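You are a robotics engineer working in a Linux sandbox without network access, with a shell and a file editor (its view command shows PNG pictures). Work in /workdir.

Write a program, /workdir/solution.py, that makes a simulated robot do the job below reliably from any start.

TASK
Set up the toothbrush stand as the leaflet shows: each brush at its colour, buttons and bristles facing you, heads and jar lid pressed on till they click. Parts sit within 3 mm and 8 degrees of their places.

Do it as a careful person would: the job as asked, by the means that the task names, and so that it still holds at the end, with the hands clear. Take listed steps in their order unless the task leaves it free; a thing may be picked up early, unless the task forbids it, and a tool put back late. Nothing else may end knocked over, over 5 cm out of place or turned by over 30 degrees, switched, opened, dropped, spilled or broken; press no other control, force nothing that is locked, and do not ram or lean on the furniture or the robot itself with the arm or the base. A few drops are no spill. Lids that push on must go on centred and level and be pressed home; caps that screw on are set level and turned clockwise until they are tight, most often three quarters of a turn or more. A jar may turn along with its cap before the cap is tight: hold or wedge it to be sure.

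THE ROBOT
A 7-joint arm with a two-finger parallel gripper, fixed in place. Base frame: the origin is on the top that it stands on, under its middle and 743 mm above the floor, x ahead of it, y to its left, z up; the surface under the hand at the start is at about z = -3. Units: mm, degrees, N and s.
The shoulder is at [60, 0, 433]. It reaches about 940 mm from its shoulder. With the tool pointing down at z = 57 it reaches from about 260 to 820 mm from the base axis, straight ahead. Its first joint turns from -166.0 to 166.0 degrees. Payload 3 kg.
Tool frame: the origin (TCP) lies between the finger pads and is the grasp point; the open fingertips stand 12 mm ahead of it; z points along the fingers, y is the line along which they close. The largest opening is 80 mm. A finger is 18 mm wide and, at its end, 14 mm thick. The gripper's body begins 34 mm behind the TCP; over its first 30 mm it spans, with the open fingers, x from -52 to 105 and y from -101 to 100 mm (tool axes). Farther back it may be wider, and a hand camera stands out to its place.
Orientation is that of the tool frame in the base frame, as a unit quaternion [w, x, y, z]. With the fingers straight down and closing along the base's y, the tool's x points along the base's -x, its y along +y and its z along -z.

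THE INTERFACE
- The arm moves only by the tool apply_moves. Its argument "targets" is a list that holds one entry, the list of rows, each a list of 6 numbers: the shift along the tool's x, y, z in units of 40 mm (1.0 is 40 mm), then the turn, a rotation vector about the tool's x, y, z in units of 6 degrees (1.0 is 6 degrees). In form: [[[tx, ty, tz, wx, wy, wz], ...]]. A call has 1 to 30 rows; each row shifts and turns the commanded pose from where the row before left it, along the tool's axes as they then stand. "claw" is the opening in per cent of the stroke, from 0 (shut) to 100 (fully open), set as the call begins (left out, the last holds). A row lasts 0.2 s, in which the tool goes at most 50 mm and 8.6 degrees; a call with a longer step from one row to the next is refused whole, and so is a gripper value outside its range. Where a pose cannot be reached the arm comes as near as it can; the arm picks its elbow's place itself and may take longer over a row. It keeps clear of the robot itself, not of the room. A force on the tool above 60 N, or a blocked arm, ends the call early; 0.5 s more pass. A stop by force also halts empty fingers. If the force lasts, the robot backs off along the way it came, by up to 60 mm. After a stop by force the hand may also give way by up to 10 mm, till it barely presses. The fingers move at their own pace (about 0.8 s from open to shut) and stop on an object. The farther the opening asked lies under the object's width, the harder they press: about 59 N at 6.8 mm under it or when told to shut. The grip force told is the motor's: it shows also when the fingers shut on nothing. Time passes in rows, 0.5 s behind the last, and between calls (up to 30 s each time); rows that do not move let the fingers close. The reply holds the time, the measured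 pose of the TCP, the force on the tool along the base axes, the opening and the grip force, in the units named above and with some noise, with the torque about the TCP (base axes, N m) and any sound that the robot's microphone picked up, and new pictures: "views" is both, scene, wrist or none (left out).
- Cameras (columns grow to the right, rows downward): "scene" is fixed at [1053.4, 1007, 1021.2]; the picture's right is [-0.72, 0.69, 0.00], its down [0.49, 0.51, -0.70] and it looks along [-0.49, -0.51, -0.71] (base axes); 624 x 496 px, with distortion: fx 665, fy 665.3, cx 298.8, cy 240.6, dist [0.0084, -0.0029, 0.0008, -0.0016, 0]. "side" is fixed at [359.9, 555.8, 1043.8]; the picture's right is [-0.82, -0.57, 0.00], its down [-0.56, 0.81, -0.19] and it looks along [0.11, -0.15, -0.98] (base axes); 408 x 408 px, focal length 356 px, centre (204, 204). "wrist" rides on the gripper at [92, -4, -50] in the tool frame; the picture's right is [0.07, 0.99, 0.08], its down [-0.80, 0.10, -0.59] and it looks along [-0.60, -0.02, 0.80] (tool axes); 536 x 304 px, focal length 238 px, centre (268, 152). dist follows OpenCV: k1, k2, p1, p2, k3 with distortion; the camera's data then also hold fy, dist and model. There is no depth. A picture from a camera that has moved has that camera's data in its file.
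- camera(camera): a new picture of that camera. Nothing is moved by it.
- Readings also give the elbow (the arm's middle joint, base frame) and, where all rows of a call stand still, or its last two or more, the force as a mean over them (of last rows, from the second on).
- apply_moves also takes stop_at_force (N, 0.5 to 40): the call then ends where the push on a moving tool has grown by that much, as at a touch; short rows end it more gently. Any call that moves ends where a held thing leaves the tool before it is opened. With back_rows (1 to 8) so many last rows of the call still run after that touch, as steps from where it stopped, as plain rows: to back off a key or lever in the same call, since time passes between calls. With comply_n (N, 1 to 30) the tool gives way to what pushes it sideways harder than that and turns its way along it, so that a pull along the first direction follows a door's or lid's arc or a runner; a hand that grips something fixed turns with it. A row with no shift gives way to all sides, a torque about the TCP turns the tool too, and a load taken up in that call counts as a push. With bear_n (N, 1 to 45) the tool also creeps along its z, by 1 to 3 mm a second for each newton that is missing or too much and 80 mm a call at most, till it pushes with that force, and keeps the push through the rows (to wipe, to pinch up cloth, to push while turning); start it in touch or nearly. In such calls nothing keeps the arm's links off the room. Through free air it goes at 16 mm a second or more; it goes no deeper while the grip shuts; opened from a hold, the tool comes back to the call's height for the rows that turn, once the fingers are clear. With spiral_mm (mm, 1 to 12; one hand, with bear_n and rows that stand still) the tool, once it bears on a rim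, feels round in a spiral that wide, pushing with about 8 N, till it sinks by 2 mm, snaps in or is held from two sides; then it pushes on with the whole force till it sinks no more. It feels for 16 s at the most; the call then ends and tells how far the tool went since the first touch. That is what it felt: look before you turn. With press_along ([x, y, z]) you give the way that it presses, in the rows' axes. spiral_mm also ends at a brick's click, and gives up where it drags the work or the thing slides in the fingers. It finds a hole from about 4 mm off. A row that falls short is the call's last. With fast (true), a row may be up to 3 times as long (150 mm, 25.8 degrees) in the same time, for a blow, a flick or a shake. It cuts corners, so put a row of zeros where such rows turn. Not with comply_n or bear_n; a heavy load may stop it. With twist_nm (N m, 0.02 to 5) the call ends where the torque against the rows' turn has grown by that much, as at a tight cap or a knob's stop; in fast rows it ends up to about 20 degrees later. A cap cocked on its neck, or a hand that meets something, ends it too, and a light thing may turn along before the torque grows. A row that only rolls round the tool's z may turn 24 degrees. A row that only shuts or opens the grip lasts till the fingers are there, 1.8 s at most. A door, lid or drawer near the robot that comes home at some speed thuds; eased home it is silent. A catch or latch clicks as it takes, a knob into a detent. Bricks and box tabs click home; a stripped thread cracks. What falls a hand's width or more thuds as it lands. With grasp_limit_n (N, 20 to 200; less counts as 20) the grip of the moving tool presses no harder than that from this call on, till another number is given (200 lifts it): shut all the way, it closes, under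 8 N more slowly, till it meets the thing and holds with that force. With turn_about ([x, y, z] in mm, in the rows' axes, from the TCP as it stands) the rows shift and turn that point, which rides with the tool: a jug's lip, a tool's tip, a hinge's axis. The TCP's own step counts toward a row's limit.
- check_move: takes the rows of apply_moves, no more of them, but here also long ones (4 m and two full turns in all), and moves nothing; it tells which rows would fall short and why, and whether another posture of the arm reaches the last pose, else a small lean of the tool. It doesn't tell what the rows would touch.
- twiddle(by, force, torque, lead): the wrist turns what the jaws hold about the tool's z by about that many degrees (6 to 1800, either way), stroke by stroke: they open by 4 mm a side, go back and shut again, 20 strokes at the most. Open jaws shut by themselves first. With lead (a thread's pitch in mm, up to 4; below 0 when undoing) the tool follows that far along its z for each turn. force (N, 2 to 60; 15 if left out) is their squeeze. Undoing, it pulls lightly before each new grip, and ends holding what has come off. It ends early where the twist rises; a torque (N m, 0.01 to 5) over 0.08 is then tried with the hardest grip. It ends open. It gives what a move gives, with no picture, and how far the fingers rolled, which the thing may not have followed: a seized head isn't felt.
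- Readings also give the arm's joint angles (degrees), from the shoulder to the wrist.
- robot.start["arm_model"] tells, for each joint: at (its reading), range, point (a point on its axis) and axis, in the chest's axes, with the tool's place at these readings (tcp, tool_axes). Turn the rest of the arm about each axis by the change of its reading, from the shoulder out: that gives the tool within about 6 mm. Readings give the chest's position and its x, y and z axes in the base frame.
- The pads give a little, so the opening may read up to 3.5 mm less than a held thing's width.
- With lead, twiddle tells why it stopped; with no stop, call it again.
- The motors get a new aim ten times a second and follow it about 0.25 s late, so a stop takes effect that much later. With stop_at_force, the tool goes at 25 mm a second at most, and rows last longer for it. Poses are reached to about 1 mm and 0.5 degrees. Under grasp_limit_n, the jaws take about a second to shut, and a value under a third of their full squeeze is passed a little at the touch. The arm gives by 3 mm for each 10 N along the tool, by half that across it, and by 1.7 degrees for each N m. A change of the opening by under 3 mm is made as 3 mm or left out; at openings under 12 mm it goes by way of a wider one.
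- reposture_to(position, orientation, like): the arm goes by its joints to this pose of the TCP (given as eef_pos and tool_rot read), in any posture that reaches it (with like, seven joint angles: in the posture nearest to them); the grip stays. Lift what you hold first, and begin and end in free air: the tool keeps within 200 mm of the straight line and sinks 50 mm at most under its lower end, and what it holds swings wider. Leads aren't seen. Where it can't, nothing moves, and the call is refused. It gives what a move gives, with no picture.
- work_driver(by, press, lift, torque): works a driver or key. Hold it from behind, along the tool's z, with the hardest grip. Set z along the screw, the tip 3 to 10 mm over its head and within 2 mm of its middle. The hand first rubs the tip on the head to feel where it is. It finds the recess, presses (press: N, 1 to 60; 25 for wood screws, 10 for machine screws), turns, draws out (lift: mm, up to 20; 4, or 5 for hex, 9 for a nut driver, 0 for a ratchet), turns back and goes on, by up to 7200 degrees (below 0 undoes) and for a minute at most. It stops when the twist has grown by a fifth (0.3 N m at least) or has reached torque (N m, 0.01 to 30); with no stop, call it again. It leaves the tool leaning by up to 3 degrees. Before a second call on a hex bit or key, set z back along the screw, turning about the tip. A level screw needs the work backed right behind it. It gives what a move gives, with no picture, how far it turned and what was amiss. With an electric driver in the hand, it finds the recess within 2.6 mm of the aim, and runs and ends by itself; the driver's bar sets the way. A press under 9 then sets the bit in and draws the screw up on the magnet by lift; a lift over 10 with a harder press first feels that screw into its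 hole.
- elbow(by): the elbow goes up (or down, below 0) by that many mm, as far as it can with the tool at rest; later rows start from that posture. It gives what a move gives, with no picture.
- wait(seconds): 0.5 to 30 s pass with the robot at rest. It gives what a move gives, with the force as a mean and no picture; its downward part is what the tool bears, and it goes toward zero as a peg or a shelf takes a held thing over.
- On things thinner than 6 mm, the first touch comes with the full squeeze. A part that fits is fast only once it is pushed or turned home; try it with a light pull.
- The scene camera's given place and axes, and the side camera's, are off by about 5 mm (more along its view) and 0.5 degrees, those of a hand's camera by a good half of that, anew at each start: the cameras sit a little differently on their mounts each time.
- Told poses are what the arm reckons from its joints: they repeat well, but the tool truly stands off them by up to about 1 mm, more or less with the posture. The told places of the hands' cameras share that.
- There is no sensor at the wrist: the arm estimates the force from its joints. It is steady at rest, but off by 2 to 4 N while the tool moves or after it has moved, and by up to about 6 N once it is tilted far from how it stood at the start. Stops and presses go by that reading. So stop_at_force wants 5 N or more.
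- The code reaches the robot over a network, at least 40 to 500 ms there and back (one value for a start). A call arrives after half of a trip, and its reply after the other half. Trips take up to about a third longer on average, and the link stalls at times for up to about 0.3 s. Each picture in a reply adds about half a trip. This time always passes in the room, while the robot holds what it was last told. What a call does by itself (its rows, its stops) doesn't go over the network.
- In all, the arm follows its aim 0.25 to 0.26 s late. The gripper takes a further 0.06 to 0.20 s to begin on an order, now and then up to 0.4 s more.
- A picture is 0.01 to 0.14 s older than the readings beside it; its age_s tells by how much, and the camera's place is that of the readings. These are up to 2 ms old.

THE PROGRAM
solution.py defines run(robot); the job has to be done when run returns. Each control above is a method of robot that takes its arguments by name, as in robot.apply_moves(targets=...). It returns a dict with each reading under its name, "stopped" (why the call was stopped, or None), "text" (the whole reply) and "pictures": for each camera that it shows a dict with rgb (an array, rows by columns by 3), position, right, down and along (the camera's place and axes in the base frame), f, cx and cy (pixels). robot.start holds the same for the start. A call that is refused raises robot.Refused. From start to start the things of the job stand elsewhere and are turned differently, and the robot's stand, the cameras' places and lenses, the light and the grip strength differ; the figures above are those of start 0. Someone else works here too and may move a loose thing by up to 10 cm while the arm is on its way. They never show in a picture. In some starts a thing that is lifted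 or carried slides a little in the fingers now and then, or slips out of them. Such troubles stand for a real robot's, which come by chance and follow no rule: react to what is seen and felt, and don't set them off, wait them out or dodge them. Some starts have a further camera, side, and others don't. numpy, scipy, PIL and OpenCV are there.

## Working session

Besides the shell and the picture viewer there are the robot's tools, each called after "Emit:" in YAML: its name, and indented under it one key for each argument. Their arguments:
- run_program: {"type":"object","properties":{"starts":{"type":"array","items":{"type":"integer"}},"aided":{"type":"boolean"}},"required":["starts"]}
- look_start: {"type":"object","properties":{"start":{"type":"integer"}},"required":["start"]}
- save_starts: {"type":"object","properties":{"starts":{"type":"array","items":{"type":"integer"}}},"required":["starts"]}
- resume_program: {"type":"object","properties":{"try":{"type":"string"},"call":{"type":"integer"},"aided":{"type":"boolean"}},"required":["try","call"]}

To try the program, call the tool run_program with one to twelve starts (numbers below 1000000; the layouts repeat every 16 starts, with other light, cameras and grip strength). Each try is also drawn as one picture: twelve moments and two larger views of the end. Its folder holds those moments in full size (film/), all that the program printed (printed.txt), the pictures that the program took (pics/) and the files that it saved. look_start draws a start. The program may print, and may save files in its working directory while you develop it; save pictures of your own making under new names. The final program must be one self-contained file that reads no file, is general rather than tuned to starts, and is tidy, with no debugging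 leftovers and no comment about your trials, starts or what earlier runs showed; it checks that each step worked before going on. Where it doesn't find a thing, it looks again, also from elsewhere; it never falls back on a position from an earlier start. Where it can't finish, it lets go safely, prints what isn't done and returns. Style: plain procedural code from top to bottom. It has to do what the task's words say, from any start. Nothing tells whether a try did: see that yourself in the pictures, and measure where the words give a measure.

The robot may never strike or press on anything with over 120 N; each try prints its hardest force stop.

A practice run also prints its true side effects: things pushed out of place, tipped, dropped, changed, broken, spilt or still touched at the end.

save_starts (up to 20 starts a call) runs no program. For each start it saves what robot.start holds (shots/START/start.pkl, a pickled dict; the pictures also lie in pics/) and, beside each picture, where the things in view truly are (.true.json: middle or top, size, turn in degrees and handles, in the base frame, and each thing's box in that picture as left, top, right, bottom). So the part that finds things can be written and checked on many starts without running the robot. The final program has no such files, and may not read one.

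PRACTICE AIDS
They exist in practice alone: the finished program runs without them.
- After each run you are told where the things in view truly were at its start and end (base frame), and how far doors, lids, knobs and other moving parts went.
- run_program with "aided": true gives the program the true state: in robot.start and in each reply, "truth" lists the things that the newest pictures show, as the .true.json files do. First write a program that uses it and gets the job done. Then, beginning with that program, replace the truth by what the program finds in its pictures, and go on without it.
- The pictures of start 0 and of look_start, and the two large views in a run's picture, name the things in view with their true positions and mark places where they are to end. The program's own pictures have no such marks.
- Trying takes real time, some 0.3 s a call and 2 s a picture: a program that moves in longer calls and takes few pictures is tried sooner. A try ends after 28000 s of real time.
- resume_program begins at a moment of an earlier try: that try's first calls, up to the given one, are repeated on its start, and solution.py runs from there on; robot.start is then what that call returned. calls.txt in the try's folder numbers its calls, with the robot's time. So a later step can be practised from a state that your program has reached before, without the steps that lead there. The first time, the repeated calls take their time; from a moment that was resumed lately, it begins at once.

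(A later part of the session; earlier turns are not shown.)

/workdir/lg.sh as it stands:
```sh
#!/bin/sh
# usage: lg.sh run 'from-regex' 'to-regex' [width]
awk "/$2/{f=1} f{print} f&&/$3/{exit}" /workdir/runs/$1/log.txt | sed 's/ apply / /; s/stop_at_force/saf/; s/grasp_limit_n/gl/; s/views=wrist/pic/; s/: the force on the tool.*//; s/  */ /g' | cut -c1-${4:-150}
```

```bash
cd /workdir && ./lg.sh 012_start3 'pick_up red handle' 'XXXX' 170 | head -60
```

```text
 47 pick_up red handle P[780.0 -8.1 2.2 y144.0 t0.0]
 47 size_up red handle P[780.0 -8.1 2.2 y144.0 t0.0]
 48 . elbow n0 by=100 p[573.2 134.3 186.3] F[0.9 1.4 0.9] gap80.0 g0 
 49 . n30 claw=100.00 p[731.5 52.6 203.5] F[-0.5 1.6 1.3] gap80.0 g0 
 50 . n14 claw=100.00 p[803.5 14.6 211.6] F[0.6 0.9 1.2] gap80.0 g0 
 51 . n1 pic p[803.5 14.9 211.8] F[0.6 1.1 1.1] gap80.0 g0 =v19
 51 fit red handle (v19) P[780.0 -8.1 2.2 y144.0 t0.0] -> P[779.9 -8.0 2.2 y144.0 t0.0] 0.93 TRUE[780 -8 2 y143 t0]
 51 button_turn red handle (v19) P[779.9 -8.0 2.2 y144.0 t0.0] -> (-2 True) P[779.9 -8.0 2.2 y144.0 t0.0] TRUE[780 -8 2 y143 t0]
 51 /size_up -> v19 P[779.9 -8.0 2.2 y142.0 t0.0] TRUE[780 -8 2 y143 t0]
 51 choose_hold red handle P[596.0 43.2 9.1 y136.9 t0.0] P[779.9 -8.0 2.2 y142.0 t0.0] -> (1.00 T[-0.0 0.0 104.9 s20.0 l0.0] 0) P[779.9 -8.0 2.2 y142.0 t0.0] TRUE[780 -8 
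 52 . elbow n0 by=100 p[803.4 14.7 212.5] F[0.2 1.8 1.1] gap80.0 g0 
 53 . n15 claw=55.96 p[779.9 -7.8 166.1] F[-1. 3.1 0.6] gap44.9 g0 
 54 . n1 pic p[779.8 -7.5 165.9] F[-0.9 3. 0.6] gap44.9 g0 =v20
 54 fit red handle (v20) P[779.9 -8.0 2.2 y142.0 t0.0] -> P[779.9 -8.1 2.2 y142.0 t0.0] 0.97 TRUE[780 -8 2 y143 t0]
 54 fit red handle (v19 v20) P[779.9 -8.1 2.2 y142.0 t0.0] -> P[779.9 -8.1 2.2 y142.0 t0.0] 0.95 TRUE[780 -8 2 y143 t0]
 55 . n2 p[780.1 -8.3 154.3] F[0.6 1.4 1.5] gap44.9 g0 
 56 . n13 saf=7 p[780. -7.8 107.2] F[0.7 1.2 0.2] gap44.9 g0 
 57 . n4 claw=0 gl=200 p[779.9 -8. 107.1] F[0.4 0.9 0.2] gap21.3 g37 
 58 . n5 p[779.3 -7.9 141.6] F[ 0.4 1.7 -0.6] gap21.3 g37 
 58 /pick_up -> 0 P[779.3 -7.7 36.7 y142.0 t0.1] TRUE[780 -7 36 y142 t0]
 58 put_in red handle 0 P[779.3 -7.7 36.7 y142.0 t0.1]
 59 . n14 p[596.4 43.6 147.5] F[0.9 1.4 2. ] gap21.1 g37 
 60 . n1 pic p[596.4 43.5 147.7] F[0.9 1.5 1.9] gap21.1 g37 =v21
 60 fit red handle (v21) P[595.7 43.4 42.8 y136.9 t0.4] -> P[595.9 43.8 42.6 y136.9 t0.3] 0.89 TRUE[596 44 42 y137 t0]
 60 fit red handle (v21) P[595.7 43.4 42.8 y136.9 t0.4] -> P[596.9 43.4 42.8 y136.9 t0.3] 0.94 TRUE[596 44 42 y137 t0]
 60 fit rail (v21) P[535.9 103.8 9.1 y136.7 t0.0] -> P[536.5 103.8 9.1 y136.9 t0.0] 0.87 TRUE[536 104 10 y137 t0]
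 61 . n7 saf=6 p[596.7 43.5 131.7] F[0.1 1.6 0.5] gap21.1 g37 
 62 . n15 saf=6 p[597.3 43.9 114.6] F[-0.3 1.8 0.3] gap21.1 g37 stopped in row 15
 63 . n1 pic p[597.3 43.8 114.6] F[-0.3 1.7 0.1] gap21.1 g37 =v22
 63 sits_right red handle (v22) P[596.9 43.4 9.1 y136.9 t0.0] P[597.0 43.8 9.7 y136.8 t0.2]
 63 fit red handle (v22) P[596.9 43.4 9.1 y136.9 t0.0] -> P[597.5 44.0 9.3 y136.9 t0.4] 0.92 TRUE[597 44 9 y137 t1]
 63 /sits_right -> True P[597.5 44.0 9.3 y136.9 t0.4] TRUE[597 44 9 y137 t1]
 63 /put_in -> None P[597.5 44.0 9.3 y136.9 t0.4] TRUE[597 44 9 y137 t1]
 64 . n3 claw=55.96 p[597.3 43.8 114.6] F[-0.3 1.7 0.1] gap45.1 g0 
 65 . n6 p[597.1 44. 174. ] F[ 1. 1.6 -0.9] gap45.1 g0 
 65 choose_hold yellow handle P[555.4 82.2 9.1 y136.9 t0.0] P[745.4 34.6 2.3 y50.0 t0.0] -> (1.00 T[-0.0 0.0 104.9 s20.0 l0.0] 0) P[745.4 34.6 2.3 y50.0 t0.0] TRUE[745 35
 65 choose_hold green handle P[513.8 121.1 9.1 y136.9 t0.0] P[814.5 -50.7 2.4 y-104.0 t0.0] -> (1.00 T[-0.0 0.0 104.9 s10.0 l0.0] 0) P[814.5 -50.7 2.4 y-104.0 t0.0] TRUE[
 65 choose_hold blue handle P[472.3 160.0 9.1 y136.9 t0.0] P[848.9 -92.9 2.8 y160.0 t0.0] -> (0.88 T[0.0 -0.0 104.9 s-170.0 l10.0] 0) P[848.9 -92.9 2.8 y160.0 t0.0] TRUE[
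 65 pick_up yellow handle P[745.4 34.6 2.3 y50.0 t0.0]
 65 size_up yellow handle P[745.4 34.6 2.3 y50.0 t0.0]
 66 . n21 claw=100.00 p[766.5 8.9 213.3] F[0.5 2.7 0.3] gap80.0 g0 
 67 . n1 pic p[766.4 8.8 213.4] F[0.6 2.8 0.4] gap80.0 g0 =v23
 67 fit yellow handle (v23) P[745.4 34.6 2.3 y50.0 t0.0] -> P[745.6 34.3 2.2 y50.0 t0.0] 0.91 TRUE[745 35 2 y48 t0]
 67 button_turn yellow handle (v23) P[745.6 34.3 2.2 y50.0 t0.0] -> (-2 True) P[745.6 34.3 2.2 y50.0 t0.0] TRUE[745 35 2 y48 t0]
 67 /size_up -> v23 P[745.6 34.3 2.2 y48.0 t0.0] TRUE[745 35 2 y48 t0]
 67 choose_hold yellow handle P[555.4 82.2 9.1 y136.9 t0.0] P[745.6 34.3 2.2 y48.0 t0.0] -> (1.00 T[-0.0 0.0 104.9 s30.0 l0.0] 0) P[745.6 34.3 2.2 y48.0 t0.0] TRUE[745 35
 68 . n30 claw=55.72 p[745.4 34.5 169.6] F[ 1. 1.4 -1.6] gap45.0 g0 
 69 . n1 claw=55.72 p[745.4 35.2 168.2] F[1. 1.5 0.6] gap45.0 g0 
 70 . n1 pic p[745.5 35. 168.5] F[1. 1.5 0.6] gap45.0 g0 =v24
 70 fit yellow handle (v24) P[745.6 34.3 2.2 y48.0 t0.0] -> P[745.5 34.7 2.3 y48.0 t0.0] 0.96 TRUE[745 35 2 y48 t0]
 70 fit yellow handle (v23 v24) P[745.5 34.7 2.3 y48.0 t0.0] -> P[745.4 34.5 2.2 y48.0 t0.0] 0.94 TRUE[745 35 2 y48 t0]
 71 . n2 p[745.1 34.6 153.6] F[1.3 0. 0.4] gap45.0 g0 
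 72 . n13 saf=7 p[745.6 34.7 107.3] F[0.5 0.5 1.1] gap45.0 g0 
 73 . n4 claw=0 gl=200 p[745.7 34.5 107.2] F[0.7 0.4 1.2] gap21.1 g36 
 74 . n5 p[745.6 34.3 142.1] F[ 1.1 0.6 -0.4] gap21.1 g37 
 74 /pick_up -> 0 P[745.6 34.2 37.1 y48.0 t0.0] TRUE[745 35 37 y48 t0]
 74 put_in yellow handle 0 P[745.6 34.2 37.1 y48.0 t0.0]
 75 . n22 p[554.7 81. 147. ] F[0. 0.4 0. ] gap21.1 g37 
 76 . n1 pic p[554.8 81. 146.5] F[ 0.1 1.2 -0.7] gap21.1 g37 =v25
 76 fit yellow handle (v25) P[554.8 81.4 41.5 y136.8 t0.2] -> P[554.8 81.1 41.0 y136.8 t0.1] 0.92 TRUE[554 81 41 y137 t0]
```

```bash
cd /workdir && grep -n "inspect" runs/012_start3/log.txt | cut -c1-120; ./lg.sh 012_start3 'inspect .red' 'XXXX' 170 | head -64
```

```text
105:  45 inspect (rail)
112:  47 /inspect -> None
268: 121 inspect (red handle yellow handle green handle blue handle)
318: 130 /inspect -> None
356: 150 inspect (red handle yellow handle green handle blue handle)
406: 159 /inspect -> None
443: 178 inspect (red handle yellow handle green handle blue handle)
494: 188 /inspect -> None
532: 208 inspect (red handle yellow handle green handle blue handle)
583: 218 /inspect -> None
630: 244 inspect (red handle yellow handle green handle blue handle)
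681: 254 /inspect -> None
717: 272 inspect (red handle yellow handle green handle blue handle)
767: 281 /inspect -> None
802: 298 inspect (red handle yellow handle green handle blue handle)
864: 308 /inspect -> None
900: 326 inspect (red handle yellow handle green handle blue handle)
950: 335 /inspect -> None
988: 355 inspect (red handle yellow handle green handle blue handle)
1039: 365 /inspect -> None
1076: 384 inspect (red handle yellow handle green handle blue handle)
1127: 394 /inspect -> None
1165: 414 inspect (red handle yellow handle green handle blue handle)
1216: 424 /inspect -> None
1253: 443 inspect (red handle yellow handle green handle blue handle)
1318: 452 /inspect -> None
1396: 491 inspect (red handle yellow handle green handle blue handle)
1447: 501 /inspect -> None
1485: 521 inspect (red handle yellow handle green handle blue handle)
1536: 531 /inspect -> None
1574: 551 inspect (red handle yellow handle green handle blue handle)
1624: 560 /inspect -> None
1659: 577 inspect (red handle yellow handle green handle blue handle)
1717: 587 /inspect -> None
1753: 605 inspect (red handle yellow handle green handle blue handle)
1811: 615 /inspect -> None
1849: 635 inspect (red handle yellow handle green handle blue handle)
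1906: 644 /inspect -> None
1943: 663 inspect (red handle yellow handle green handle blue handle)
1994: 673 /inspect -> None
2226: 828 inspect (red handle yellow handle green handle blue handle)
2277: 838 /inspect -> None
2315: 858 inspect (red handle yellow handle green handle blue handle)
2373: 868 /inspect -> None
2410: 887 inspect (red handle yellow handle green handle blue handle)
2468: 897 /inspect -> None
2506: 917 inspect (red handle yellow handle green handle blue handle)
2564: 927 /inspect -> None
2601: 946 inspect (red handle yellow handle green handle blue handle)
2667: 956 /inspect -> None
2746: 996 inspect (red handle yellow handle green handle blue handle)
2797:1006 /inspect -> None
2835:1026 inspect (red handle yellow handle green handle blue handle)
2893:1036 /inspect -> None
3119:1194 inspect (red handle yellow handle green handle blue handle)
3177:1204 /inspect -> None
3215:1224 inspect (red handle yellow handle green handle blue handle)
3273:1234 /inspect -> None
3319:1259 inspect (red handle yellow handle green handle blue handle)
3377:1269 /inspect -> None
3412:1286 inspect (red handle yellow handle green handle blue handle)
3476:1295 /inspect -> None
3512:1313 inspect (red handle yellow handle green handle blue handle)
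3561:1321 /inspect -> None
3597:1339 inspect (red handle yellow handle green handle blue handle)
3648:1349 /inspect -> None
3684:1367 inspect (red handle yellow handle green handle blue handle)
3732:1378 /inspect -> None
3769:1397 inspect (red handle yellow handle green handle blue handle)
3820:1407 /inspect -> None
3857:1426 inspect (red handle yellow handle green handle blue handle)
3908:1436 /inspect -> None
3945:1455 inspect (red handle yellow handle green handle blue handle)
4004:1465 /inspect -> None
 121 inspect (red handle yellow handle green handle blue handle)
 122 . n17 claw=100.00 p[572.5 131.7 246.2] F[-0.5 1.2 0.9] gap80.0 g0 
 123 . n1 pic p[572.6 131.5 246.6] F[0.4 0.9 1.2] gap80.0 g0 =v36
 123 fit stand (v36) P[559.9 129.7 -7.7 y136.9 t0.0] -> P[559.8 129.8 -7.8 y136.9 t0.0] 0.92 TRUE[560 130 -8 y137 t0]
 123 sits_right red handle (v36) P[597.5 44.1 9.2 y136.9 t0.4] P[597.5 44.1 9.2 y136.9 t0.4]
 123 fit red handle (v36) P[597.5 44.1 9.2 y136.9 t0.4] -> P[595.9 44.3 9.2 y136.9 t0.2] 0.95 TRUE[596 45 10 y137 t0]
 123 /sits_right -> True P[595.9 44.3 9.2 y136.9 t0.2] TRUE[596 45 10 y137 t0]
 123 button_turn red handle (v36) P[595.9 44.3 9.2 y136.9 t0.2] -> (-1 False) P[595.9 44.3 9.2 y136.9 t0.2] TRUE[596 45 10 y137 t0]
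 123 sits_right yellow handle (v36) P[555.7 83.1 9.3 y136.9 t0.4] P[555.7 83.1 9.3 y136.9 t0.4]
 123 fit yellow handle (v36) P[555.7 83.1 9.3 y136.9 t0.4] -> P[553.8 83.0 9.3 y136.9 t0.3] 0.88 TRUE[554 84 10 y138 t0]
 123 /sits_right -> True P[553.8 83.0 9.3 y136.9 t0.3] TRUE[554 84 10 y138 t0]
 123 button_turn yellow handle (v36) P[553.8 83.0 9.3 y136.9 t0.3] -> (0 True) P[553.8 83.0 9.3 y136.9 t0.3] TRUE[554 84 10 y138 t0]
 123 sits_right yellow handle (v36) P[553.8 83.0 9.3 y136.9 t0.3] P[553.8 83.0 9.3 y136.9 t0.3]
 123 fit yellow handle (v36) P[553.8 83.0 9.3 y136.9 t0.3] -> P[553.8 82.9 9.3 y136.9 t0.3] 0.88 TRUE[554 84 10 y138 t0]
 123 /sits_right -> True P[553.8 82.9 9.3 y136.9 t0.3] TRUE[554 84 10 y138 t0]
 123 sits_right green handle (v36) P[513.6 120.9 9.2 y136.9 t0.4] P[513.6 120.9 9.2 y136.9 t0.4]
 123 fit green handle (v36) P[513.6 120.9 9.2 y136.9 t0.4] -> P[512.1 121.7 9.2 y136.9 t0.3] 0.92 TRUE[513 122 10 y135 t0]
 123 /sits_right -> True P[512.1 121.7 9.2 y136.9 t0.3] TRUE[513 122 10 y135 t0]
 123 button_turn green handle (v36) P[512.1 121.7 9.2 y136.9 t0.3] -> (-2 True) P[512.1 121.7 9.2 y136.9 t0.3] TRUE[513 122 10 y135 t0]
 123 sits_right green handle (v36) P[512.1 121.7 9.2 y134.9 t0.3] P[512.1 121.7 9.2 y134.9 t0.3]
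 123 fit green handle (v36) P[512.1 121.7 9.2 y134.9 t0.3] -> P[512.0 121.6 9.2 y134.9 t0.3] 0.91 TRUE[513 122 10 y135 t0]
 123 /sits_right -> True P[512.0 121.6 9.2 y134.9 t0.3] TRUE[513 122 10 y135 t0]
 123 sits_right blue handle (v36) P[471.1 160.5 9.2 y136.9 t0.5] P[471.1 160.5 9.2 y136.9 t0.5]
 123 fit blue handle (v36) P[471.1 160.5 9.2 y136.9 t0.5] -> P[470.3 159.0 9.2 y136.9 t0.3] 0.97 TRUE[471 160 10 y138 t0]
 123 /sits_right -> True P[470.3 159.0 9.2 y136.9 t0.3] TRUE[471 160 10 y138 t0]
 123 button_turn blue handle (v36) P[470.3 159.0 9.2 y136.9 t0.3] -> (0 False) P[470.3 159.0 9.2 y136.9 t0.3] TRUE[471 160 10 y138 t0]
 124 . elbow n0 by=100 p[572.7 132.1 246.1] F[0.6 1.1 1.7] gap80.0 g0 
 125 . n30 claw=100.00 p[552.9 143.4 246.3] F[0.7 1.2 1.9] gap80.0 g0 
 126 . n11 claw=100.00 p[546.1 147.3 246.4] F[ 2. 2.1 -0.7] gap80.0 g0 
 127 . n1 pic p[546.2 147.3 246.4] F[ 1.9 2. -0.6] gap80.0 g0 =v37
 127 fit stand (v37) P[559.8 129.8 -7.8 y136.9 t0.0] -> P[559.5 129.2 -7.9 y136.6 t0.0] 0.88 TRUE[560 130 -8 y137 t0]
 127 sits_right red handle (v37) P[595.9 44.3 9.2 y136.9 t0.2] P[595.9 44.3 9.2 y136.9 t0.2]
 127 fit red handle (v37) P[595.9 44.3 9.2 y136.9 t0.2] -> P[596.3 44.2 9.2 y136.9 t0.2] 0.97 TRUE[596 45 10 y137 t0]
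 127 /sits_right -> True P[596.3 44.2 9.2 y136.9 t0.2] TRUE[596 45 10 y137 t0]
 127 button_turn red handle (v37) P[596.3 44.2 9.2 y136.9 t0.2] -> (4 False) P[596.3 44.2 9.2 y136.9 t0.2] TRUE[596 45 10 y137 t0]
 127 sits_right blue handle (v37) P[470.3 159.0 9.2 y136.9 t0.3] P[470.3 159.0 9.2 y136.9 t0.3]
 127 fit blue handle (v37) P[470.3 159.0 9.2 y136.9 t0.3] -> P[470.2 158.4 9.1 y136.9 t0.4] 0.98 TRUE[471 160 10 y138 t0]
 127 /sits_right -> True P[470.2 158.4 9.1 y136.9 t0.4] TRUE[471 160 10 y138 t0]
 127 button_turn blue handle (v37) P[470.2 158.4 9.1 y136.9 t0.4] -> (2 True) P[470.2 158.4 9.1 y136.9 t0.4] TRUE[471 160 10 y138 t0]
 127 sits_right blue handle (v37) P[470.2 158.4 9.1 y138.9 t0.4] P[470.2 158.4 9.1 y138.9 t0.4]
 127 fit blue handle (v37) P[470.2 158.4 9.1 y138.9 t0.4] -> P[470.1 158.4 9.1 y138.9 t0.4] 0.97 TRUE[471 160 10 y138 t0]
 127 /sits_right -> True P[470.1 158.4 9.1 y138.9 t0.4] TRUE[471 160 10 y138 t0]
 128 . n30 claw=100.00 p[628.7 62.7 246.4] F[1.7 1.1 1.3] gap80.0 g0 
 129 . n6 claw=100.00 p[644. 47.1 246.5] F[0.5 3.3 1.1] gap80.0 g0 
 130 . n1 pic p[643.9 47.3 246.5] F[0.5 3.2 1.1] gap80.0 g0 =v38
 130 fit stand (v38) P[559.5 129.2 -7.9 y136.6 t0.0] -> P[559.5 129.4 -7.8 y136.9 t0.0] 0.91 TRUE[560 130 -8 y137 t0]
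 130 sits_right red handle (v38) P[596.3 44.2 9.2 y136.9 t0.2] P[596.3 44.2 9.2 y136.9 t0.2]
 130 fit red handle (v38) P[596.3 44.2 9.2 y136.9 t0.2] -> P[596.0 44.4 9.2 y136.9 t0.1] 0.92 TRUE[596 45 10 y137 t0]
 130 /sits_right -> True P[596.0 44.4 9.2 y136.9 t0.1] TRUE[596 45 10 y137 t0]
 130 button_turn red handle (v38) P[596.0 44.4 9.2 y136.9 t0.1] -> (-2 False) P[596.0 44.4 9.2 y136.9 t0.1] TRUE[596 45 10 y137 t0]
 130 /inspect -> None
 130 pick_up red handle P[596.0 44.4 9.2 y136.9 t0.1]
 130 size_up red handle P[596.0 44.4 9.2 y136.9 t0.1]
 131 . elbow n0 by=100 p[644.1 47.2 246.3] F[0.5 1.6 2. ] gap80.0 g0 
 132 . n6 claw=100.00 p[622. 63.5 220.2] F[1.4 0.7 0.5] gap80.0 g0 
 133 . n1 pic p[622.1 63.3 220.2] F[1.4 1. 0.2] gap80.0 g0 =v39
 133 fit red handle (v39) P[596.0 44.4 9.2 y136.9 t0.1] -> P[596.1 44.1 9.2 y136.9 t0.1] 0.98 TRUE[596 45 10 y137 t0]
 133 button_turn red handle (v39) P[596.1 44.1 9.2 y136.9 t0.1] -> (0 True) P[596.1 44.1 9.2 y136.9 t0.1] TRUE[596 45 10 y137 t0]
 133 /size_up -> v39 P[596.1 44.1 9.2 y136.9 t0.1] TRUE[596 45 10 y137 t0]
 133 choose_hold red handle P[595.5 43.9 9.1 y136.9 t0.0] P[596.1 44.1 9.2 y136.9 t0.1] -> (1.00 T[-0.0 0.0 104.9 s20.0 l0.0] 0) P[596.1 44.1 9.2 y136.9 t0.1] TRUE[596 45
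 134 . elbow n0 by=100 p[622.1 63.3 220.3] F[1.4 0.9 0.2] gap80.0 g0 
 135 . n30 claw=55.96 p[597.5 45.2 176.2] F[1.8 3.2 1.1] gap45.0 g0 
 136 . n2 claw=55.96 p[596.8 44.8 174.4] F[0.8 2.4 0.4] gap45.0 g0 
 137 . n1 pic p[596.8 44.7 174.3] F[0.8 2.2 0.5] gap45.0 g0 =v40
```

```bash
cd /workdir && ./lg.sh 012_start8 'pick_up jar' 'XXXX' 175 | head -120 | grep -v "^ [0-9]* /\|choose_hold"
```

```text
 549 pick_up jar P[218.8 656.5 2.3 y-0.0 t0.0]
 549 size_up jar P[218.8 656.5 2.3 y-0.0 t0.0]
 550 . n10 claw=100.00 p[213.7 661.1 221.6] F[0.5 1.7 3.3] gap79.8 g0 
 551 . n1 pic p[213.2 661. 221.1] F[0.2 1.4 4.1] gap79.8 g0 =v132
 551 fit jar (v132) P[218.8 656.5 2.3 y-0.0 t0.0] -> P[218.4 656.6 2.3 y-0.0 t0.0] 0.95 TRUE[218 657 2 y54 t0]
 552 . n10 claw=77.70 p[218. 656.9 72.7] F[0.3 0.6 0.2] gap61.6 g0 
 553 . n1 pic p[218.1 656.7 72.8] F[0.4 0.6 0.1] gap61.6 g0 =v133
 553 fit jar (v133) P[218.4 656.6 2.3 y-0.0 t0.0] -> P[218.4 656.8 2.3 y-0.0 t0.0] 0.97 TRUE[218 657 2 y54 t0]
 553 fit jar (v132 v133) P[218.4 656.8 2.3 y-0.0 t0.0] -> P[218.4 656.7 2.2 y-0.0 t0.0] 0.97 TRUE[218 657 2 y54 t0]
 554 . n2 p[218. 656.6 59. ] F[-1.1 2.6 3.3] gap61.6 g0 
 555 . n6 saf=7 p[219.2 656.1 41.8] F[0.9 0.8 0.1] gap61.6 g0 
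 556 . n4 claw=0 gl=30 p[219.2 656.1 41.9] F[1.4 0.9 0.6] gap41.6 g28 
 557 . n5 p[219.3 656.4 77.3] F[-1. 1. 0.6] gap41.6 g27 
 557 put_in jar 70 P[219.3 657.0 37.6 y-0.0 t0.0]
 558 . n30 p[255.8 586.3 226.6] F[0. 0.5 0.4] gap21.0 g0 stopped in row 14: the held thing left the too heard: thud
 558 !! Trouble('the jar slipped out of the fingers')
 558 back_off 
 559 . n3 claw=26.25 p[255.9 586.2 226.4] F[0.6 0.5 0.7] gap21.3 g0 
 560 . n6 p[256.3 586.1 276.8] F[-1.9 2.3 0.4] gap21.3 g0 
 560 find_again jar None
 560 search_round jar [255.8 586.3 12.27] None
 561 . n7 claw=100.00 p[261.4 596.8 240.5] F[0.2 0.9 1.7] gap80.1 g0 
 562 . n1 pic p[261.8 596.8 240.7] F[0.1 1.3 2.4] gap80.1 g0 =v134
 563 . n16 claw=100.00 p[264.5 578.7 240.9] F[-0.5 -1.1 0.8] gap80.1 g0 
 564 . n1 pic p[264.6 578.6 240.9] F[-0.5 -1. 0.8] gap80.1 g0 =v135
 565 . n16 claw=100.00 p[247.1 578.7 241.7] F[-0.1 1.1 -1.2] gap80.1 g0 
 566 . n1 pic p[247.2 578.6 241.5] F[-0.3 0.4 -1.3] gap80.1 g0 =v136
 566 search jar 3 views (250) -> (0.72 P[182.4 554.0 2.0 y-0.0 t0.0]) TRUE[181 554 2 y-78 t180]
 566 pick_up timer P[142.1 687.6 2.1 y0.0 t0.0]
 566 size_up timer P[142.1 687.6 2.1 y0.0 t0.0]
 567 . n5 claw=100.00 p[152.6 680.5 187.5] F[ 1.6 -0.2 -0.1] gap80.1 g0 
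 568 . n1 pic p[152.2 680.5 187.2] F[ 1.7 0. -0.5] gap80.1 g0 =v137
 568 fit timer (v137) P[142.1 687.6 2.1 y0.0 t0.0] -> P[142.3 687.6 2.1 y0.0 t0.0] 0.95 TRUE[141 688 2 y64 t0]
 569 . n25 claw=55.78 p[144.1 687.4 100. ] F[ 1. -0.5 0.6] gap45.1 g0 
 570 . n1 pic p[143.6 688.2 100.6] F[ 0.9 -0.1 1.4] gap45.1 g0 =v138
 570 fit timer (v138) P[142.3 687.6 2.1 y0.0 t0.0] -> P[141.2 687.7 2.0 y-0.0 t0.0] 0.74 TRUE[141 688 2 y64 t0]
 570 fit timer (v137 v138) P[141.2 687.7 2.0 y-0.0 t0.0] -> P[141.9 687.7 2.4 y-0.0 t0.0] 0.80 TRUE[141 688 2 y64 t0]
 571 . n2 p[142. 687.6 88.1] F[ 1.5 1.8 -0.8] gap45.1 g0 
 572 . n7 saf=7 p[141.5 687.2 65.1] F[ 0.2 2.8 -1.3] gap45.1 g0 
 573 . n4 claw=0 gl=25 p[141.6 687.2 65.3] F[ 0.1 2.9 -1. ] gap24.8 g24 
 574 . n5 p[141.5 687.6 100.2] F[ 0.1 0.4 -0.7] gap24.8 g25 
 574 put_in timer 300 P[141.8 687.6 37.3 y-0.0 t0.0]
 575 . n21 p[382.7 413.4 99.4] F[-0.7 2.7 0.8] gap24.8 g24 
 576 . n1 pic p[382.8 413.2 99.6] F[-0.8 2.8 0.4] gap24.8 g25 =v139
 576 fit timer (v139) P[382.7 413.3 36.7 y85.5 t0.2] -> P[382.1 413.3 37.4 y85.5 t0.6] 0.76 TRUE[381 414 36 y150 t1]
 576 fit timer (v139) P[382.7 413.3 36.7 y85.5 t0.2] -> P[382.1 412.1 36.6 y85.5 t1.0] 0.77 TRUE[381 414 36 y150 t1]
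 576 fit stand (v139) P[390.4 370.2 -7.7 y145.6 t0.0] -> P[390.8 369.9 -7.5 y145.6 t0.0] 0.74 TRUE[389 371 -8 y146 t0]
 577 . n6 saf=6 p[383.1 413.3 85.2] F[ 0.5 1.4 -0.1] gap24.8 g24 
 578 . n12 saf=6 p[383.3 413.9 72.8] F[0.2 2. 1.2] gap24.8 g24 stopped in row 11
 579 . n1 pic p[383.3 413.9 72.8] F[0.4 1.9 1. ] gap24.8 g25 =v140
 579 sits_right timer (v140) P[383.3 413.3 8.8 y85.6 t0.0] P[383.2 413.8 9.8 y85.6 t0.1]
 579 fit timer (v140) P[383.3 413.3 8.8 y85.6 t0.0] -> P[382.8 413.6 8.9 y85.6 t0.2] 0.70 TRUE[382 415 9 y150 t1]
 580 . n5 p[383.7 413.3 91.7] F[-0.3 1.8 -1. ] gap24.8 g25 
 581 . n1 pic p[383.6 413.3 91.6] F[-0.2 1.6 -0.9] gap24.8 g24 =v141
 581 fit timer (v141) P[383.5 413.2 28.6 y85.6 t0.1] -> P[383.3 413.2 29.0 y85.6 t0.3] 0.74 TRUE[382 414 28 y150 t1]
 581 fit timer (v141) P[383.5 413.2 28.6 y85.6 t0.1] -> P[383.3 413.0 28.6 y85.6 t0.4] 0.85 TRUE[382 414 28 y150 t1]
 581 fit stand (v141) P[390.8 369.9 -7.5 y145.6 t0.0] -> P[390.9 370.0 -7.2 y145.6 t0.0] 0.75 TRUE[389 371 -8 y146 t0]
 582 . n4 saf=6 p[382.4 413.5 85.3] F[-2. 2. 0.6] gap24.8 g24 
 583 . n2 saf=6 p[383.8 413.1 85.6] F[-1.1 1.4 -0.1] gap24.8 g24 
 584 . n2 saf=6 p[383.5 413.4 85.5] F[-1. 1.4 0.4] gap24.8 g24 
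 585 . n12 saf=6 p[383.7 413.3 72.7] F[-0.3 -0.1 2.5] gap24.8 g24 stopped in row 12
 586 . n1 pic p[383.7 413.3 72.7] F[-0.1 0.1 2.4] gap24.8 g24 =v142
 586 sits_right timer (v142) P[383.4 413.4 9.0 y85.6 t0.0] P[383.7 413.4 9.7 y85.3 t0.1]
 586 fit timer (v142) P[383.4 413.4 9.0 y85.6 t0.0] -> P[383.5 413.8 9.1 y85.6 t0.2] 0.67 TRUE[383 414 9 y149 t1]
 587 . n4 p[383. 413.5 86.2] F[0.8 2. 0.4] gap24.8 g25 
 588 . n2 saf=6 p[385. 413.3 85.8] F[-0.4 0.8 0.3] gap24.8 g24 
 589 . n13 saf=6 p[384.5 413.6 81.8] F[-1.3 1.3 -0.3] gap24.8 g24 stopped in row 6
 590 . n2 p[386.1 413.6 86.2] F[ 0. 1.8 -0.7] gap24.8 g24 
 591 . n2 saf=6 p[384.2 414.5 86.1] F[ 0.6 1.4 -0.8] gap24.8 g24 
 592 . n13 saf=6 p[383.7 414.1 81. ] F[ 0.5 1.4 -1.1] gap24.8 g24 stopped in row 5
 593 . n3 p[384.2 415.4 87.1] F[-0.2 1.8 0.9] gap24.8 g24 
 594 . n2 saf=6 p[382.9 414. 85.5] F[0.2 1.7 0.2] gap24.8 g24 
 595 . n2 saf=6 p[382.6 414.8 84.6] F[-0.5 1.3 0.2] gap24.8 g24 
 596 . n2 saf=6 p[383.1 414.3 86.1] F[-1.6 1.5 0.1] gap24.8 g24 
 597 . n13 saf=6 p[383.4 414.3 72.6] F[-1.7 1.9 1.2] gap24.8 g24 stopped in row 12
 598 . n1 pic p[383.4 414.3 72.7] F[-1.6 2.5 0.8] gap24.8 g24 =v143
 598 sits_right timer (v143) P[383.4 413.4 9.0 y85.6 t0.0] P[383.5 414.1 9.7 y85.5 t0.2]
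 598 fit timer (v143) P[383.4 413.4 9.0 y85.6 t0.0] -> P[382.8 413.9 9.0 y85.6 t0.2] 0.71 TRUE[382 415 9 y149 t1]
 599 . n4 p[382.4 415.2 86.2] F[-1.7 1.2 -0.2] gap24.8 g24 
 600 . n2 saf=6 p[382.3 413.3 85.9] F[-2.4 0.9 -0.4] gap24.8 g24 
 601 . n2 saf=6 p[382.4 413.2 84.6] F[-1.9 0.3 -1.2] gap24.8 g24 
 602 . n2 saf=6 p[382.2 413.7 85.6] F[-0.7 2.1 -1.3] gap24.8 g24 
 603 . n13 saf=6 p[382.5 413.2 76.5] F[1.5 0.2 0.1] gap24.8 g24 stopped in row 10
 604 . n6 bear_n=12 press_along=(0.32 -0.01 0.95) p[382.5 414.1 72.9] F[ 0.5 0.7 10.1] gap24.8 g24 
 605 . n1 pic p[382.5 414.2 72.9] F[ 0.3 0.6 11. ] gap24.8 g24 =v144
 605 sits_right timer (v144) P[383.4 413.4 9.0 y85.6 t0.0] P[382.9 414.1 9.9 y85.4 t0.4]
 605 fit timer (v144) P[383.4 413.4 9.0 y85.6 t0.0] -> P[382.0 413.3 9.0 y85.6 t0.1] 0.64 TRUE[381 414 9 y149 t0]
 606 . n4 p[382.3 412.7 82.1] F[0.6 5.3 1.9] gap24.8 g24 
 607 . n3 saf=6 p[382. 411.8 85.2] F[-1. 1.1 1.1] gap24.8 g24 
 608 . n2 saf=6 p[382.7 412.4 84.9] F[-0.7 2.6 1.1] gap24.8 g24 
 609 . n12 saf=6 p[383.1 412.8 72.8] F[-0.4 1.6 0.1] gap24.8 g24 stopped in row 12
 610 . n1 pic p[383.2 412.8 72.8] F[-0.3 1.6 -0.3] gap24.8 g24 =v145
 610 sits_right timer (v145) P[383.4 413.4 9.0 y85.6 t0.0] P[383.1 412.8 9.8 y85.7 t0.1]
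 610 fit timer (v145) P[383.4 413.4 9.0 y85.6 t0.0] -> P[382.8 413.4 9.1 y85.6 t0.2] 0.68 TRUE[382 413 9 y149 t1]
 611 . n4 p[383.4 412.5 86.2] F[1. 2.1 1.3] gap24.8 g24 
 612 . n2 saf=6 p[383.2 412.5 86. ] F[1. 2.4 1.2] gap24.8 g24 
 613 . n2 saf=6 p[384.1 412. 84.7] F[0.5 1.5 1.1] gap24.8 g24 
 614 . n2 saf=6 p[384.4 412. 85.5] F[-0.7 1.8 0.5] gap24.8 g24 
 615 . n12 saf=6 p[384.1 412.7 73. ] F[-0.8 1. 1.2] gap24.8 g24 stopped in row 12
 616 . n1 pic p[383.8 412.6 72.9] F[-2.4 2.9 1.3] gap24.8 g24 =v146
 616 sits_right timer (v146) P[383.4 413.4 9.0 y85.6 t0.0] P[383.6 412.3 9.9 y85.7 t0.3]
 616 fit timer (v146) P[383.4 413.4 9.0 y85.6 t0.0] -> P[383.4 413.1 9.1 y85.6 t0.2] 0.61 TRUE[383 413 9 y149 t1]
```

```bash
cd /workdir && grep -n "^ *[0-9]* \(pick_up\|put_in\|inspect\|back_off\|find_again\)\|!!" runs/012_start8/log.txt | cut -c1-100 | head -60; grep "/sits_right -> False" runs/012_start8/log.txt | cut -c1-130 | head -30
```

```text
67:  28 pick_up rail P[260.5 576.0 2.0 y49.4 t0.0]
83:  36 put_in rail 0 P[260.3 576.8 37.5 y49.5 t0.2]
98:  43 inspect (rail)
110:  45 pick_up red handle P[526.3 181.4 1.9 y128.0 t0.0]
128:  54 put_in red handle 0 P[525.4 181.4 36.6 y119.0 t0.0]
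149:  64 pick_up yellow handle P[633.5 52.7 2.2 y159.0 t0.0]
167:  73 put_in yellow handle 0 P[632.8 51.5 36.7 y155.0 t0.1]
186:  80 pick_up green handle P[597.9 95.6 2.1 y125.0 t0.0]
209:  92 put_in green handle 0 P[597.2 94.4 37.7 y-55.0 t0.0]
227: 102 pick_up blue handle P[562.0 138.8 2.2 y-129.0 t0.0]
245: 111 put_in blue handle 0 P[561.0 137.9 37.5 y-131.0 t0.0]
262: 120 inspect (red handle yellow handle green handle blue handle)
313: 129 pick_up red handle P[439.9 290.2 9.4 y145.5 t0.2]
333: 140 put_in red handle 0 P[439.6 290.7 44.0 y145.5 t0.2]
350: 149 inspect (red handle yellow handle green handle blue handle)
400: 157 pick_up red handle P[439.5 290.6 9.3 y145.4 t0.3]
420: 168 put_in red handle 0 P[439.2 290.2 44.5 y144.3 t0.2]
437: 177 inspect (red handle yellow handle green handle blue handle)
487: 185 pick_up red handle P[440.1 290.0 9.5 y145.4 t0.2]
507: 196 put_in red handle 0 P[440.0 290.2 44.4 y145.4 t0.2]
524: 205 inspect (red handle yellow handle green handle blue handle)
576: 215 pick_up red handle P[439.7 290.9 9.5 y145.4 t0.2]
596: 226 put_in red handle 0 P[440.0 291.4 45.1 y145.4 t0.2]
613: 235 inspect (red handle yellow handle green handle blue handle)
664: 244 pick_up red handle P[439.8 290.8 9.4 y145.4 t0.4]
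684: 255 put_in red handle 0 P[439.5 291.9 44.1 y144.4 t0.4]
701: 264 inspect (red handle yellow handle green handle blue handle)
772: 274 pick_up green handle P[343.5 354.2 9.1 y147.4 t0.3]
792: 285 put_in green handle 0 P[344.5 354.0 44.3 y146.4 t0.6]
809: 294 pick_up blue handle P[294.8 387.7 8.7 y145.3 t0.5]
827: 303 put_in blue handle 0 P[295.8 387.8 44.3 y144.4 t0.4]
844: 312 inspect (red handle yellow handle green handle blue handle)
893: 319 pick_up red handle P[439.8 290.8 9.5 y144.3 t0.3]
913: 330 put_in red handle 0 P[440.2 291.0 45.1 y146.3 t0.3]
931: 340 inspect (red handle yellow handle green handle blue handle)
981: 348 pick_up red handle P[439.3 290.8 9.5 y145.4 t0.2]
1001: 359 put_in red handle 0 P[439.2 290.0 45.3 y145.4 t0.2]
1017: 367 inspect (red handle yellow handle green handle blue handle)
1069: 377 pick_up red handle P[439.1 290.3 9.4 y145.4 t0.2]
1089: 388 put_in red handle 0 P[438.7 290.3 44.2 y145.5 t0.2]
1106: 397 inspect (red handle yellow handle green handle blue handle)
1164: 406 pick_up red head P[657.7 127.4 1.9 y134.8 t0.0]
1182: 416 put_in red head 0 P[658.3 126.9 37.2 y136.9 t0.0]
1202: 428 pick_up yellow head P[700.2 111.6 2.1 y152.6 t0.0]
1218: 436 put_in yellow head 0 P[700.5 111.4 36.8 y156.2 t0.0]
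1238: 447 pick_up green head P[612.2 211.2 1.6 y141.9 t0.0]
1254: 455 put_in green head 0 P[612.7 211.1 36.7 y143.1 t0.0]
1270: 466 pick_up blue head P[578.2 214.7 1.4 y80.4 t0.0]
1286: 474 put_in blue head 0 P[577.9 214.7 36.6 y79.0 t0.5]
1307: 486 pick_up cup P[120.5 630.9 2.4 y-0.0 t0.0]
1323: 494 put_in cup 180 P[119.4 631.0 37.5 y-0.0 t0.0]
1363: 517 pick_up tube P[189.8 581.1 2.6 y-1.9 t0.0]
1385: 531 put_in tube 180 P[189.5 580.1 37.2 y-2.2 t0.0]
1415: 547 inspect (cup tube)
1430: 549 pick_up jar P[218.8 656.5 2.3 y-0.0 t0.0]
1446: 557 put_in jar 70 P[219.3 657.0 37.6 y-0.0 t0.0]
1448: 558   !! Trouble('the jar slipped out of the fingers')
1449: 558 back_off 
1453: 560 find_again jar None
1468: 566 pick_up timer P[142.1 687.6 2.1 y0.0 t0.0]
 268   /sits_right -> False P[343.6 353.6 9.1 y147.4 t0.4] TRUE[343 355 9 y147 t0]
 268   /sits_right -> False P[343.6 353.6 9.1 y147.4 t0.4] TRUE[343 355 9 y147 t0]
 268   /sits_right -> False P[294.7 386.9 8.7 y146.3 t0.6] TRUE[296 389 9 y147 t0]
 271   /sits_right -> False P[295.7 386.1 8.7 y146.3 t0.7] TRUE[296 389 9 y147 t0]
 271   /sits_right -> False P[295.7 385.9 8.7 y145.3 t0.7] TRUE[296 389 9 y147 t0]
 502   /sits_right -> False P[482.7 344.1 9.6 y-34.6 t0.1] TRUE[483 346 9 y96 t0]
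 509   /sits_right -> False P[482.9 343.9 10.2 y-34.5 t0.4] TRUE[483 346 9 y96 t1]
 538   /sits_right -> False P[425.8 380.1 8.7 y-34.5 t0.2] TRUE[427 384 9 y-35 t0]
 579   /sits_right -> False P[383.2 413.8 9.8 y85.6 t0.1] TRUE[382 415 9 y150 t1]
 586   /sits_right -> False P[383.7 413.4 9.7 y85.3 t0.1] TRUE[383 414 9 y149 t1]
 598   /sits_right -> False P[383.5 414.1 9.7 y85.5 t0.2] TRUE[382 415 9 y149 t1]
 605   /sits_right -> False P[382.9 414.1 9.9 y85.4 t0.4] TRUE[381 414 9 y149 t0]
 610   /sits_right -> False P[383.1 412.8 9.8 y85.7 t0.1] TRUE[382 413 9 y149 t1]
 616   /sits_right -> False P[383.6 412.3 9.9 y85.7 t0.3] TRUE[383 413 9 y149 t1]
 656   /sits_right -> False P[383.4 412.3 10.0 y85.8 t0.2] TRUE[382 413 9 y149 t2]
```

```bash
cd /workdir && cat runs/012_start8/texts.txt | grep -v "^truth\|^\[" | grep -B0 -A0 "stopped\|heard" | sort | uniq -c | sort -rn | cut -c1-260 | sed 's/row [0-9]*/row N/' | awk '{$1="";print}' | sort | uniq -c | sort -rn | head -20; grep -h "left the too" runs/012_*/log.txt | cut -c1-170
```

```text
      2  stopped in row N: the held thing left the tool; the commanded pose is now the measured one
      1  heard: thud
      1  --
 118   . apply n21  p[600.7 -64.5 296.8] F[2.1 0.4 0.2] gap0.0 g43 stopped in row 6: the held thing left the tool heard: thud
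1244   . apply n5  p[596.3  45.7 150.2] F[-0.7  0.8  2. ] gap3.1 g38 stopped in row 5: the held thing left the tool 
 558   . apply n30  p[255.8 586.3 226.6] F[0.  0.5 0.4] gap21.0 g0 stopped in row 14: the held thing left the too heard: thud
1215   . apply n13  p[223.8 727.3 105.7] F[-1.6  2.6  2.2] gap6.6 g0 stopped in row 11: the held thing left the too 
```

```bash
cd /workdir && ./lg.sh 012_start9 'pick_up rail' 'XXXX' 175 | head -48 | grep -v "^ [0-9]* /"; echo ...;  grep -n "fell short" runs/012_start9/log.txt | head -3
```

```text
 30 pick_up rail P[232.6 410.5 1.0 y44.4 t0.0]
 30 size_up rail P[232.6 410.5 1.0 y44.4 t0.0]
 31 . n20 claw=100.00 p[201.3 432.8 212.9] F[-1.5 0.1 -1.5] gap79.9 g0 
 32 . n1 pic p[201.4 432.8 213.1] F[-1.5 0.1 -1.5] gap79.9 g0 =v14
 32 fit rail (v14) P[232.6 410.5 1.0 y44.4 t0.0] -> P[232.4 410.4 1.1 y44.5 t0.0] 0.90 TRUE[232 410 2 y44 t0]
 32 choose_hold rail P[445.0 212.8 7.8 y151.6 t0.0] P[232.4 410.4 1.1 y44.5 t0.0] -> (0.52 T[58.0 0.0 16.8 s0.0 l0.0] 0) P[232.4 410.4 1.1 y44.5 t0.0] TRUE[232 410 2 y44 t0]
 33 . n14 claw=86.43 p[273.8 451.2 47.5] F[-1.7 -0.5 -1.2] gap69.1 g0 
 34 . n1 pic p[273.8 451.3 47.7] F[-1.8 -0.7 -1.4] gap69.1 g0 =v15
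 34 fit rail (v15) P[232.4 410.4 1.1 y44.5 t0.0] -> P[232.3 410.2 1.0 y44.5 t0.0] 0.94 TRUE[232 410 2 y44 t0]
 34 fit rail (v14 v15) P[232.3 410.2 1.0 y44.5 t0.0] -> P[232.3 410.3 1.1 y44.5 t0.0] 0.92 TRUE[232 410 2 y44 t0]
 35 . n2 p[273.8 450.9 33.5] F[-1.3 -0.9 -0.3] gap69.1 g0 
 36 . n5 saf=7 p[274.2 450.9 17.4] F[-0.4 -0.1 -0.3] gap69.1 g0 
 37 . n4 claw=0 gl=200 p[274.2 450.9 17.2] F[-0.5 -0.1 -0.1] gap48.2 g67 
 38 . n5 p[273.8 451.8 52.6] F[-1.5 -0.8 -4.2] gap48.2 g67 
 38 put_in rail 0 P[232.2 410.9 36.4 y44.5 t0.1]
 39 . n30 p[372. 277.2 172.7] F[-1.5 0.7 -2. ] gap48.2 g66 
 40 . n10 p[393.4 240. 64.1] F[-1.6 -0.6 0. ] gap48.2 g67 
 41 . n1 pic p[393.3 240. 63.9] F[-1.6 -0.8 -0.1] gap48.2 g67 =v16
 41 fit rail (v16) P[444.5 212.1 47.6 y151.4 t0.2] -> P[444.3 211.7 47.6 y151.0 t0.2] 0.65 TRUE[445 212 47 y151 t0]
 41 fit rail (v16) P[444.5 212.1 47.6 y151.4 t0.2] -> P[444.9 211.8 47.9 y151.1 t0.2] 0.84 TRUE[445 212 47 y151 t0]
 41 fit stand (v16) P[462.3 244.8 -8.8 y151.6 t0.0] -> P[461.9 244.5 -8.6 y151.4 t0.0] 0.65 TRUE[462 244 -8 y152 t0]
 42 . n6 saf=6 p[392.4 240.2 49.8] F[-1. -0.5 -0.1] gap48.2 g67 
 43 . n2 saf=6 p[393.5 240.7 49.6] F[-1.4 -0.6 -0.6] gap48.2 g67 
 44 . n2 saf=6 p[392.9 240.4 49.3] F[-1. -0.3 -0.7] gap48.2 g66 
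 45 . n20 saf=6 p[393.1 240.5 25.2] F[-0.3 -1.4 -0.6] gap48.2 g66 stopped in row 19
 46 . n1 pic p[393.2 240.5 25.2] F[-2.3 -1.3 5.5] gap48.2 g67 =v17
 46 sits_right rail (v17) P[444.5 212.5 8.0 y151.4 t0.0] P[444.8 212.3 9.2 y151.2 t0.2] -> False P[444.8 212.3 9.2 y151.2 t0.2] TRUE[445 212 9 y151 t0]
 47 . n8 p[393.1 240.4 56.4] F[ 0. -0.4 -2.2] gap48.2 g67 
 48 . n1 pic p[393.1 240.5 56.3] F[ 0. -0.5 -2.2] gap48.2 g66 =v18
 48 fit rail (v18) P[444.6 212.3 39.7 y151.3 t0.4] -> P[444.7 212.6 39.5 y151.4 t0.3] 0.83 TRUE[445 212 39 y151 t1]
 48 fit rail (v18) P[444.6 212.3 39.7 y151.3 t0.4] -> P[444.4 212.6 39.7 y151.4 t0.3] 0.94 TRUE[445 212 39 y151 t1]
 48 fit stand (v18) P[461.9 244.5 -8.6 y151.4 t0.0] -> P[461.8 244.6 -8.4 y151.3 t0.0] 0.65 TRUE[462 245 -8 y151 t0]
 49 . n4 saf=6 p[393.2 240.8 50.5] F[-1.4 -0.6 -0.8] gap48.2 g66 
 50 . n21 saf=6 p[393.4 241. 25.5] F[-0.4 0.1 -0.2] gap48.2 g67 stopped in row 20
 51 . n1 pic p[393.2 240.9 25.6] F[-1.1 0.6 -1.6] gap48.2 g66 =v19
 51 sits_right rail (v19) P[444.3 212.6 8.2 y151.3 t0.0] P[444.6 213.0 9.4 y151.4 t0.2] -> False P[444.6 213.0 9.4 y151.4 t0.2] TRUE[445 213 10 y151 t0]
 52 . n6 p[392.8 240.3 50. ] F[-1. -0.9 -2.1] gap48.2 g67 
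 53 . n2 saf=6 p[394.1 240. 49.6] F[-1. -0.4 -1.9] gap48.2 g67 
 54 . n2 saf=6 p[394.2 240.8 49.9] F[-1. -0.1 -1.6] gap48.2 g67 
 55 . n2 saf=6 p[394.4 240.8 49.4] F[-0.9 -0.1 -2.1] gap48.2 g67 
 56 . n20 saf=6 p[394.8 240.9 25.4] F[-1.7 -1.4 0.5] gap48.2 g67 stopped in row 19
 57 . n1 pic p[394.7 240.9 25.5] F[-1.2 -0.2 -0.3] gap48.2 g66 =v20
 57 sits_right rail (v20) P[444.3 212.6 8.2 y151.3 t0.0] P[446.2 213.2 9.2 y151.6 t0.1] -> False P[446.2 213.2 9.2 y151.6 t0.1] TRUE[446 213 9 y151 t0]
 58 . n7 p[393.3 240.7 50.6] F[-0.7 -0.8 -2.6] gap48.2 g67 
 59 . n2 saf=6 p[393.9 241.6 49.8] F[-0.7 -0.6 -1.8] gap48.2 g67 
 60 . n2 saf=6 p[393.6 241.5 49.4] F[-0.5 -1. -1.4] gap48.2 g67 
...
486: 258     !! Trouble('the arm fell short of its goal')
487: 258   !! Trouble('the arm fell short of its goal')
497: 264     !! Trouble('the arm fell short of its goal')
```

```bash
cd /workdir && sed -n 470,498p runs/012_start9/log.txt | cut -c1-170; grep -A12 "fall\|short\|reach" runs/012_start9/texts.txt | grep -v "^truth" | cut -c1-250 | head -40
```

```text
 251   . apply n6 claw=100.00 p[534.  166.2 267. ] F[-2.5  0.7 -2.3] gap79.9 g0  
 252   . apply n1 views=wrist p[534.1 166.2 267.1] F[-2.5  0.9 -2.2] gap79.9 g0   =v52
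 252   fit stand (v52) P[464.4 245.3 -9.0 y150.9 t0.0] -> P[464.7 245.1 -9.0 y150.9 t0.0] 0.85 TRUE[464 245 -8 y151 t0]
 252   sits_right red handle (v52) P[522.6 167.8 8.2 y150.9 t0.1] P[522.6 167.8 8.2 y150.9 t0.1]
 252     fit red handle (v52) P[522.6 167.8 8.2 y150.9 t0.1] -> P[522.1 168.2 8.2 y150.9 t0.2] 0.77 TRUE[522 168 9 y158 t0]
 252   /sits_right -> True P[522.1 168.2 8.2 y150.9 t0.2] TRUE[522 168 9 y158 t0]
 252   button_turn red handle (v52) P[522.1 168.2 8.2 y150.9 t0.2] -> (3 False) P[522.1 168.2 8.2 y150.9 t0.2] TRUE[522 168 9 y158 t0]
 252 /inspect -> None
 252 pick_up red handle P[522.1 168.2 8.2 y150.9 t0.2]
 252   size_up red handle P[522.1 168.2 8.2 y150.9 t0.2]
 253     . elbow n0 by=100 p[534.1 166.2 267.1] F[-2.6  0.8 -2.4] gap79.9 g0  
 254     . apply n6 claw=100.00 p[527.6 165.3 250.9] F[-0.8  0.3 -2.1] gap79.9 g0  
 255     . elbow n0 by=100 p[527.6 165.2 250.8] F[-0.7  0.2 -2.1] gap79.9 g0  
 256     . apply n3 claw=100.00 p[526.8 165.4 250.7] F[ 0.2 -0.2 -1.8] gap79.9 g0  
 257     . elbow n0 by=100 p[526.8 165.5 250.7] F[ 0.2 -0.2 -1.7] gap79.9 g0  
 258     . apply n3 claw=100.00 p[525.7 165.7 250.7] F[ 0.1 -0.2 -1.7] gap79.9 g0  
 258     !! Trouble('the arm fell short of its goal')
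 258   !! Trouble('the arm fell short of its goal')
 258 back_off  -> None
 258 pick_up red handle P[522.1 168.2 8.2 y150.9 t0.2]
 258   size_up red handle P[522.1 168.2 8.2 y150.9 t0.2]
 259     . elbow n0 by=100 p[525.6 165.7 250.7] F[ 0.  -0.3 -1.7] gap79.9 g0  
 260     . apply n3 claw=100.00 p[524.9 166.9 249.7] F[-0.5 -0.7 -1.5] gap79.9 g0  
 261     . elbow n0 by=100 p[524.8 166.9 249.7] F[-0.5 -0.7 -1.5] gap79.9 g0  
 262     . apply n3 claw=100.00 p[524.2 167.6 248.3] F[-0.2 -0.8 -0.8] gap79.9 g0  
 263     . elbow n0 by=100 p[524.2 167.6 248.3] F[-0.1 -0.8 -0.9] gap79.9 g0  
 264     . apply n3 claw=100.00 p[522.9 167.8 248.4] F[-0.3 -1.1 -1.2] gap79.9 g0  
 264     !! Trouble('the arm fell short of its goal')
 264   !! Trouble('the arm fell short of its goal')
```

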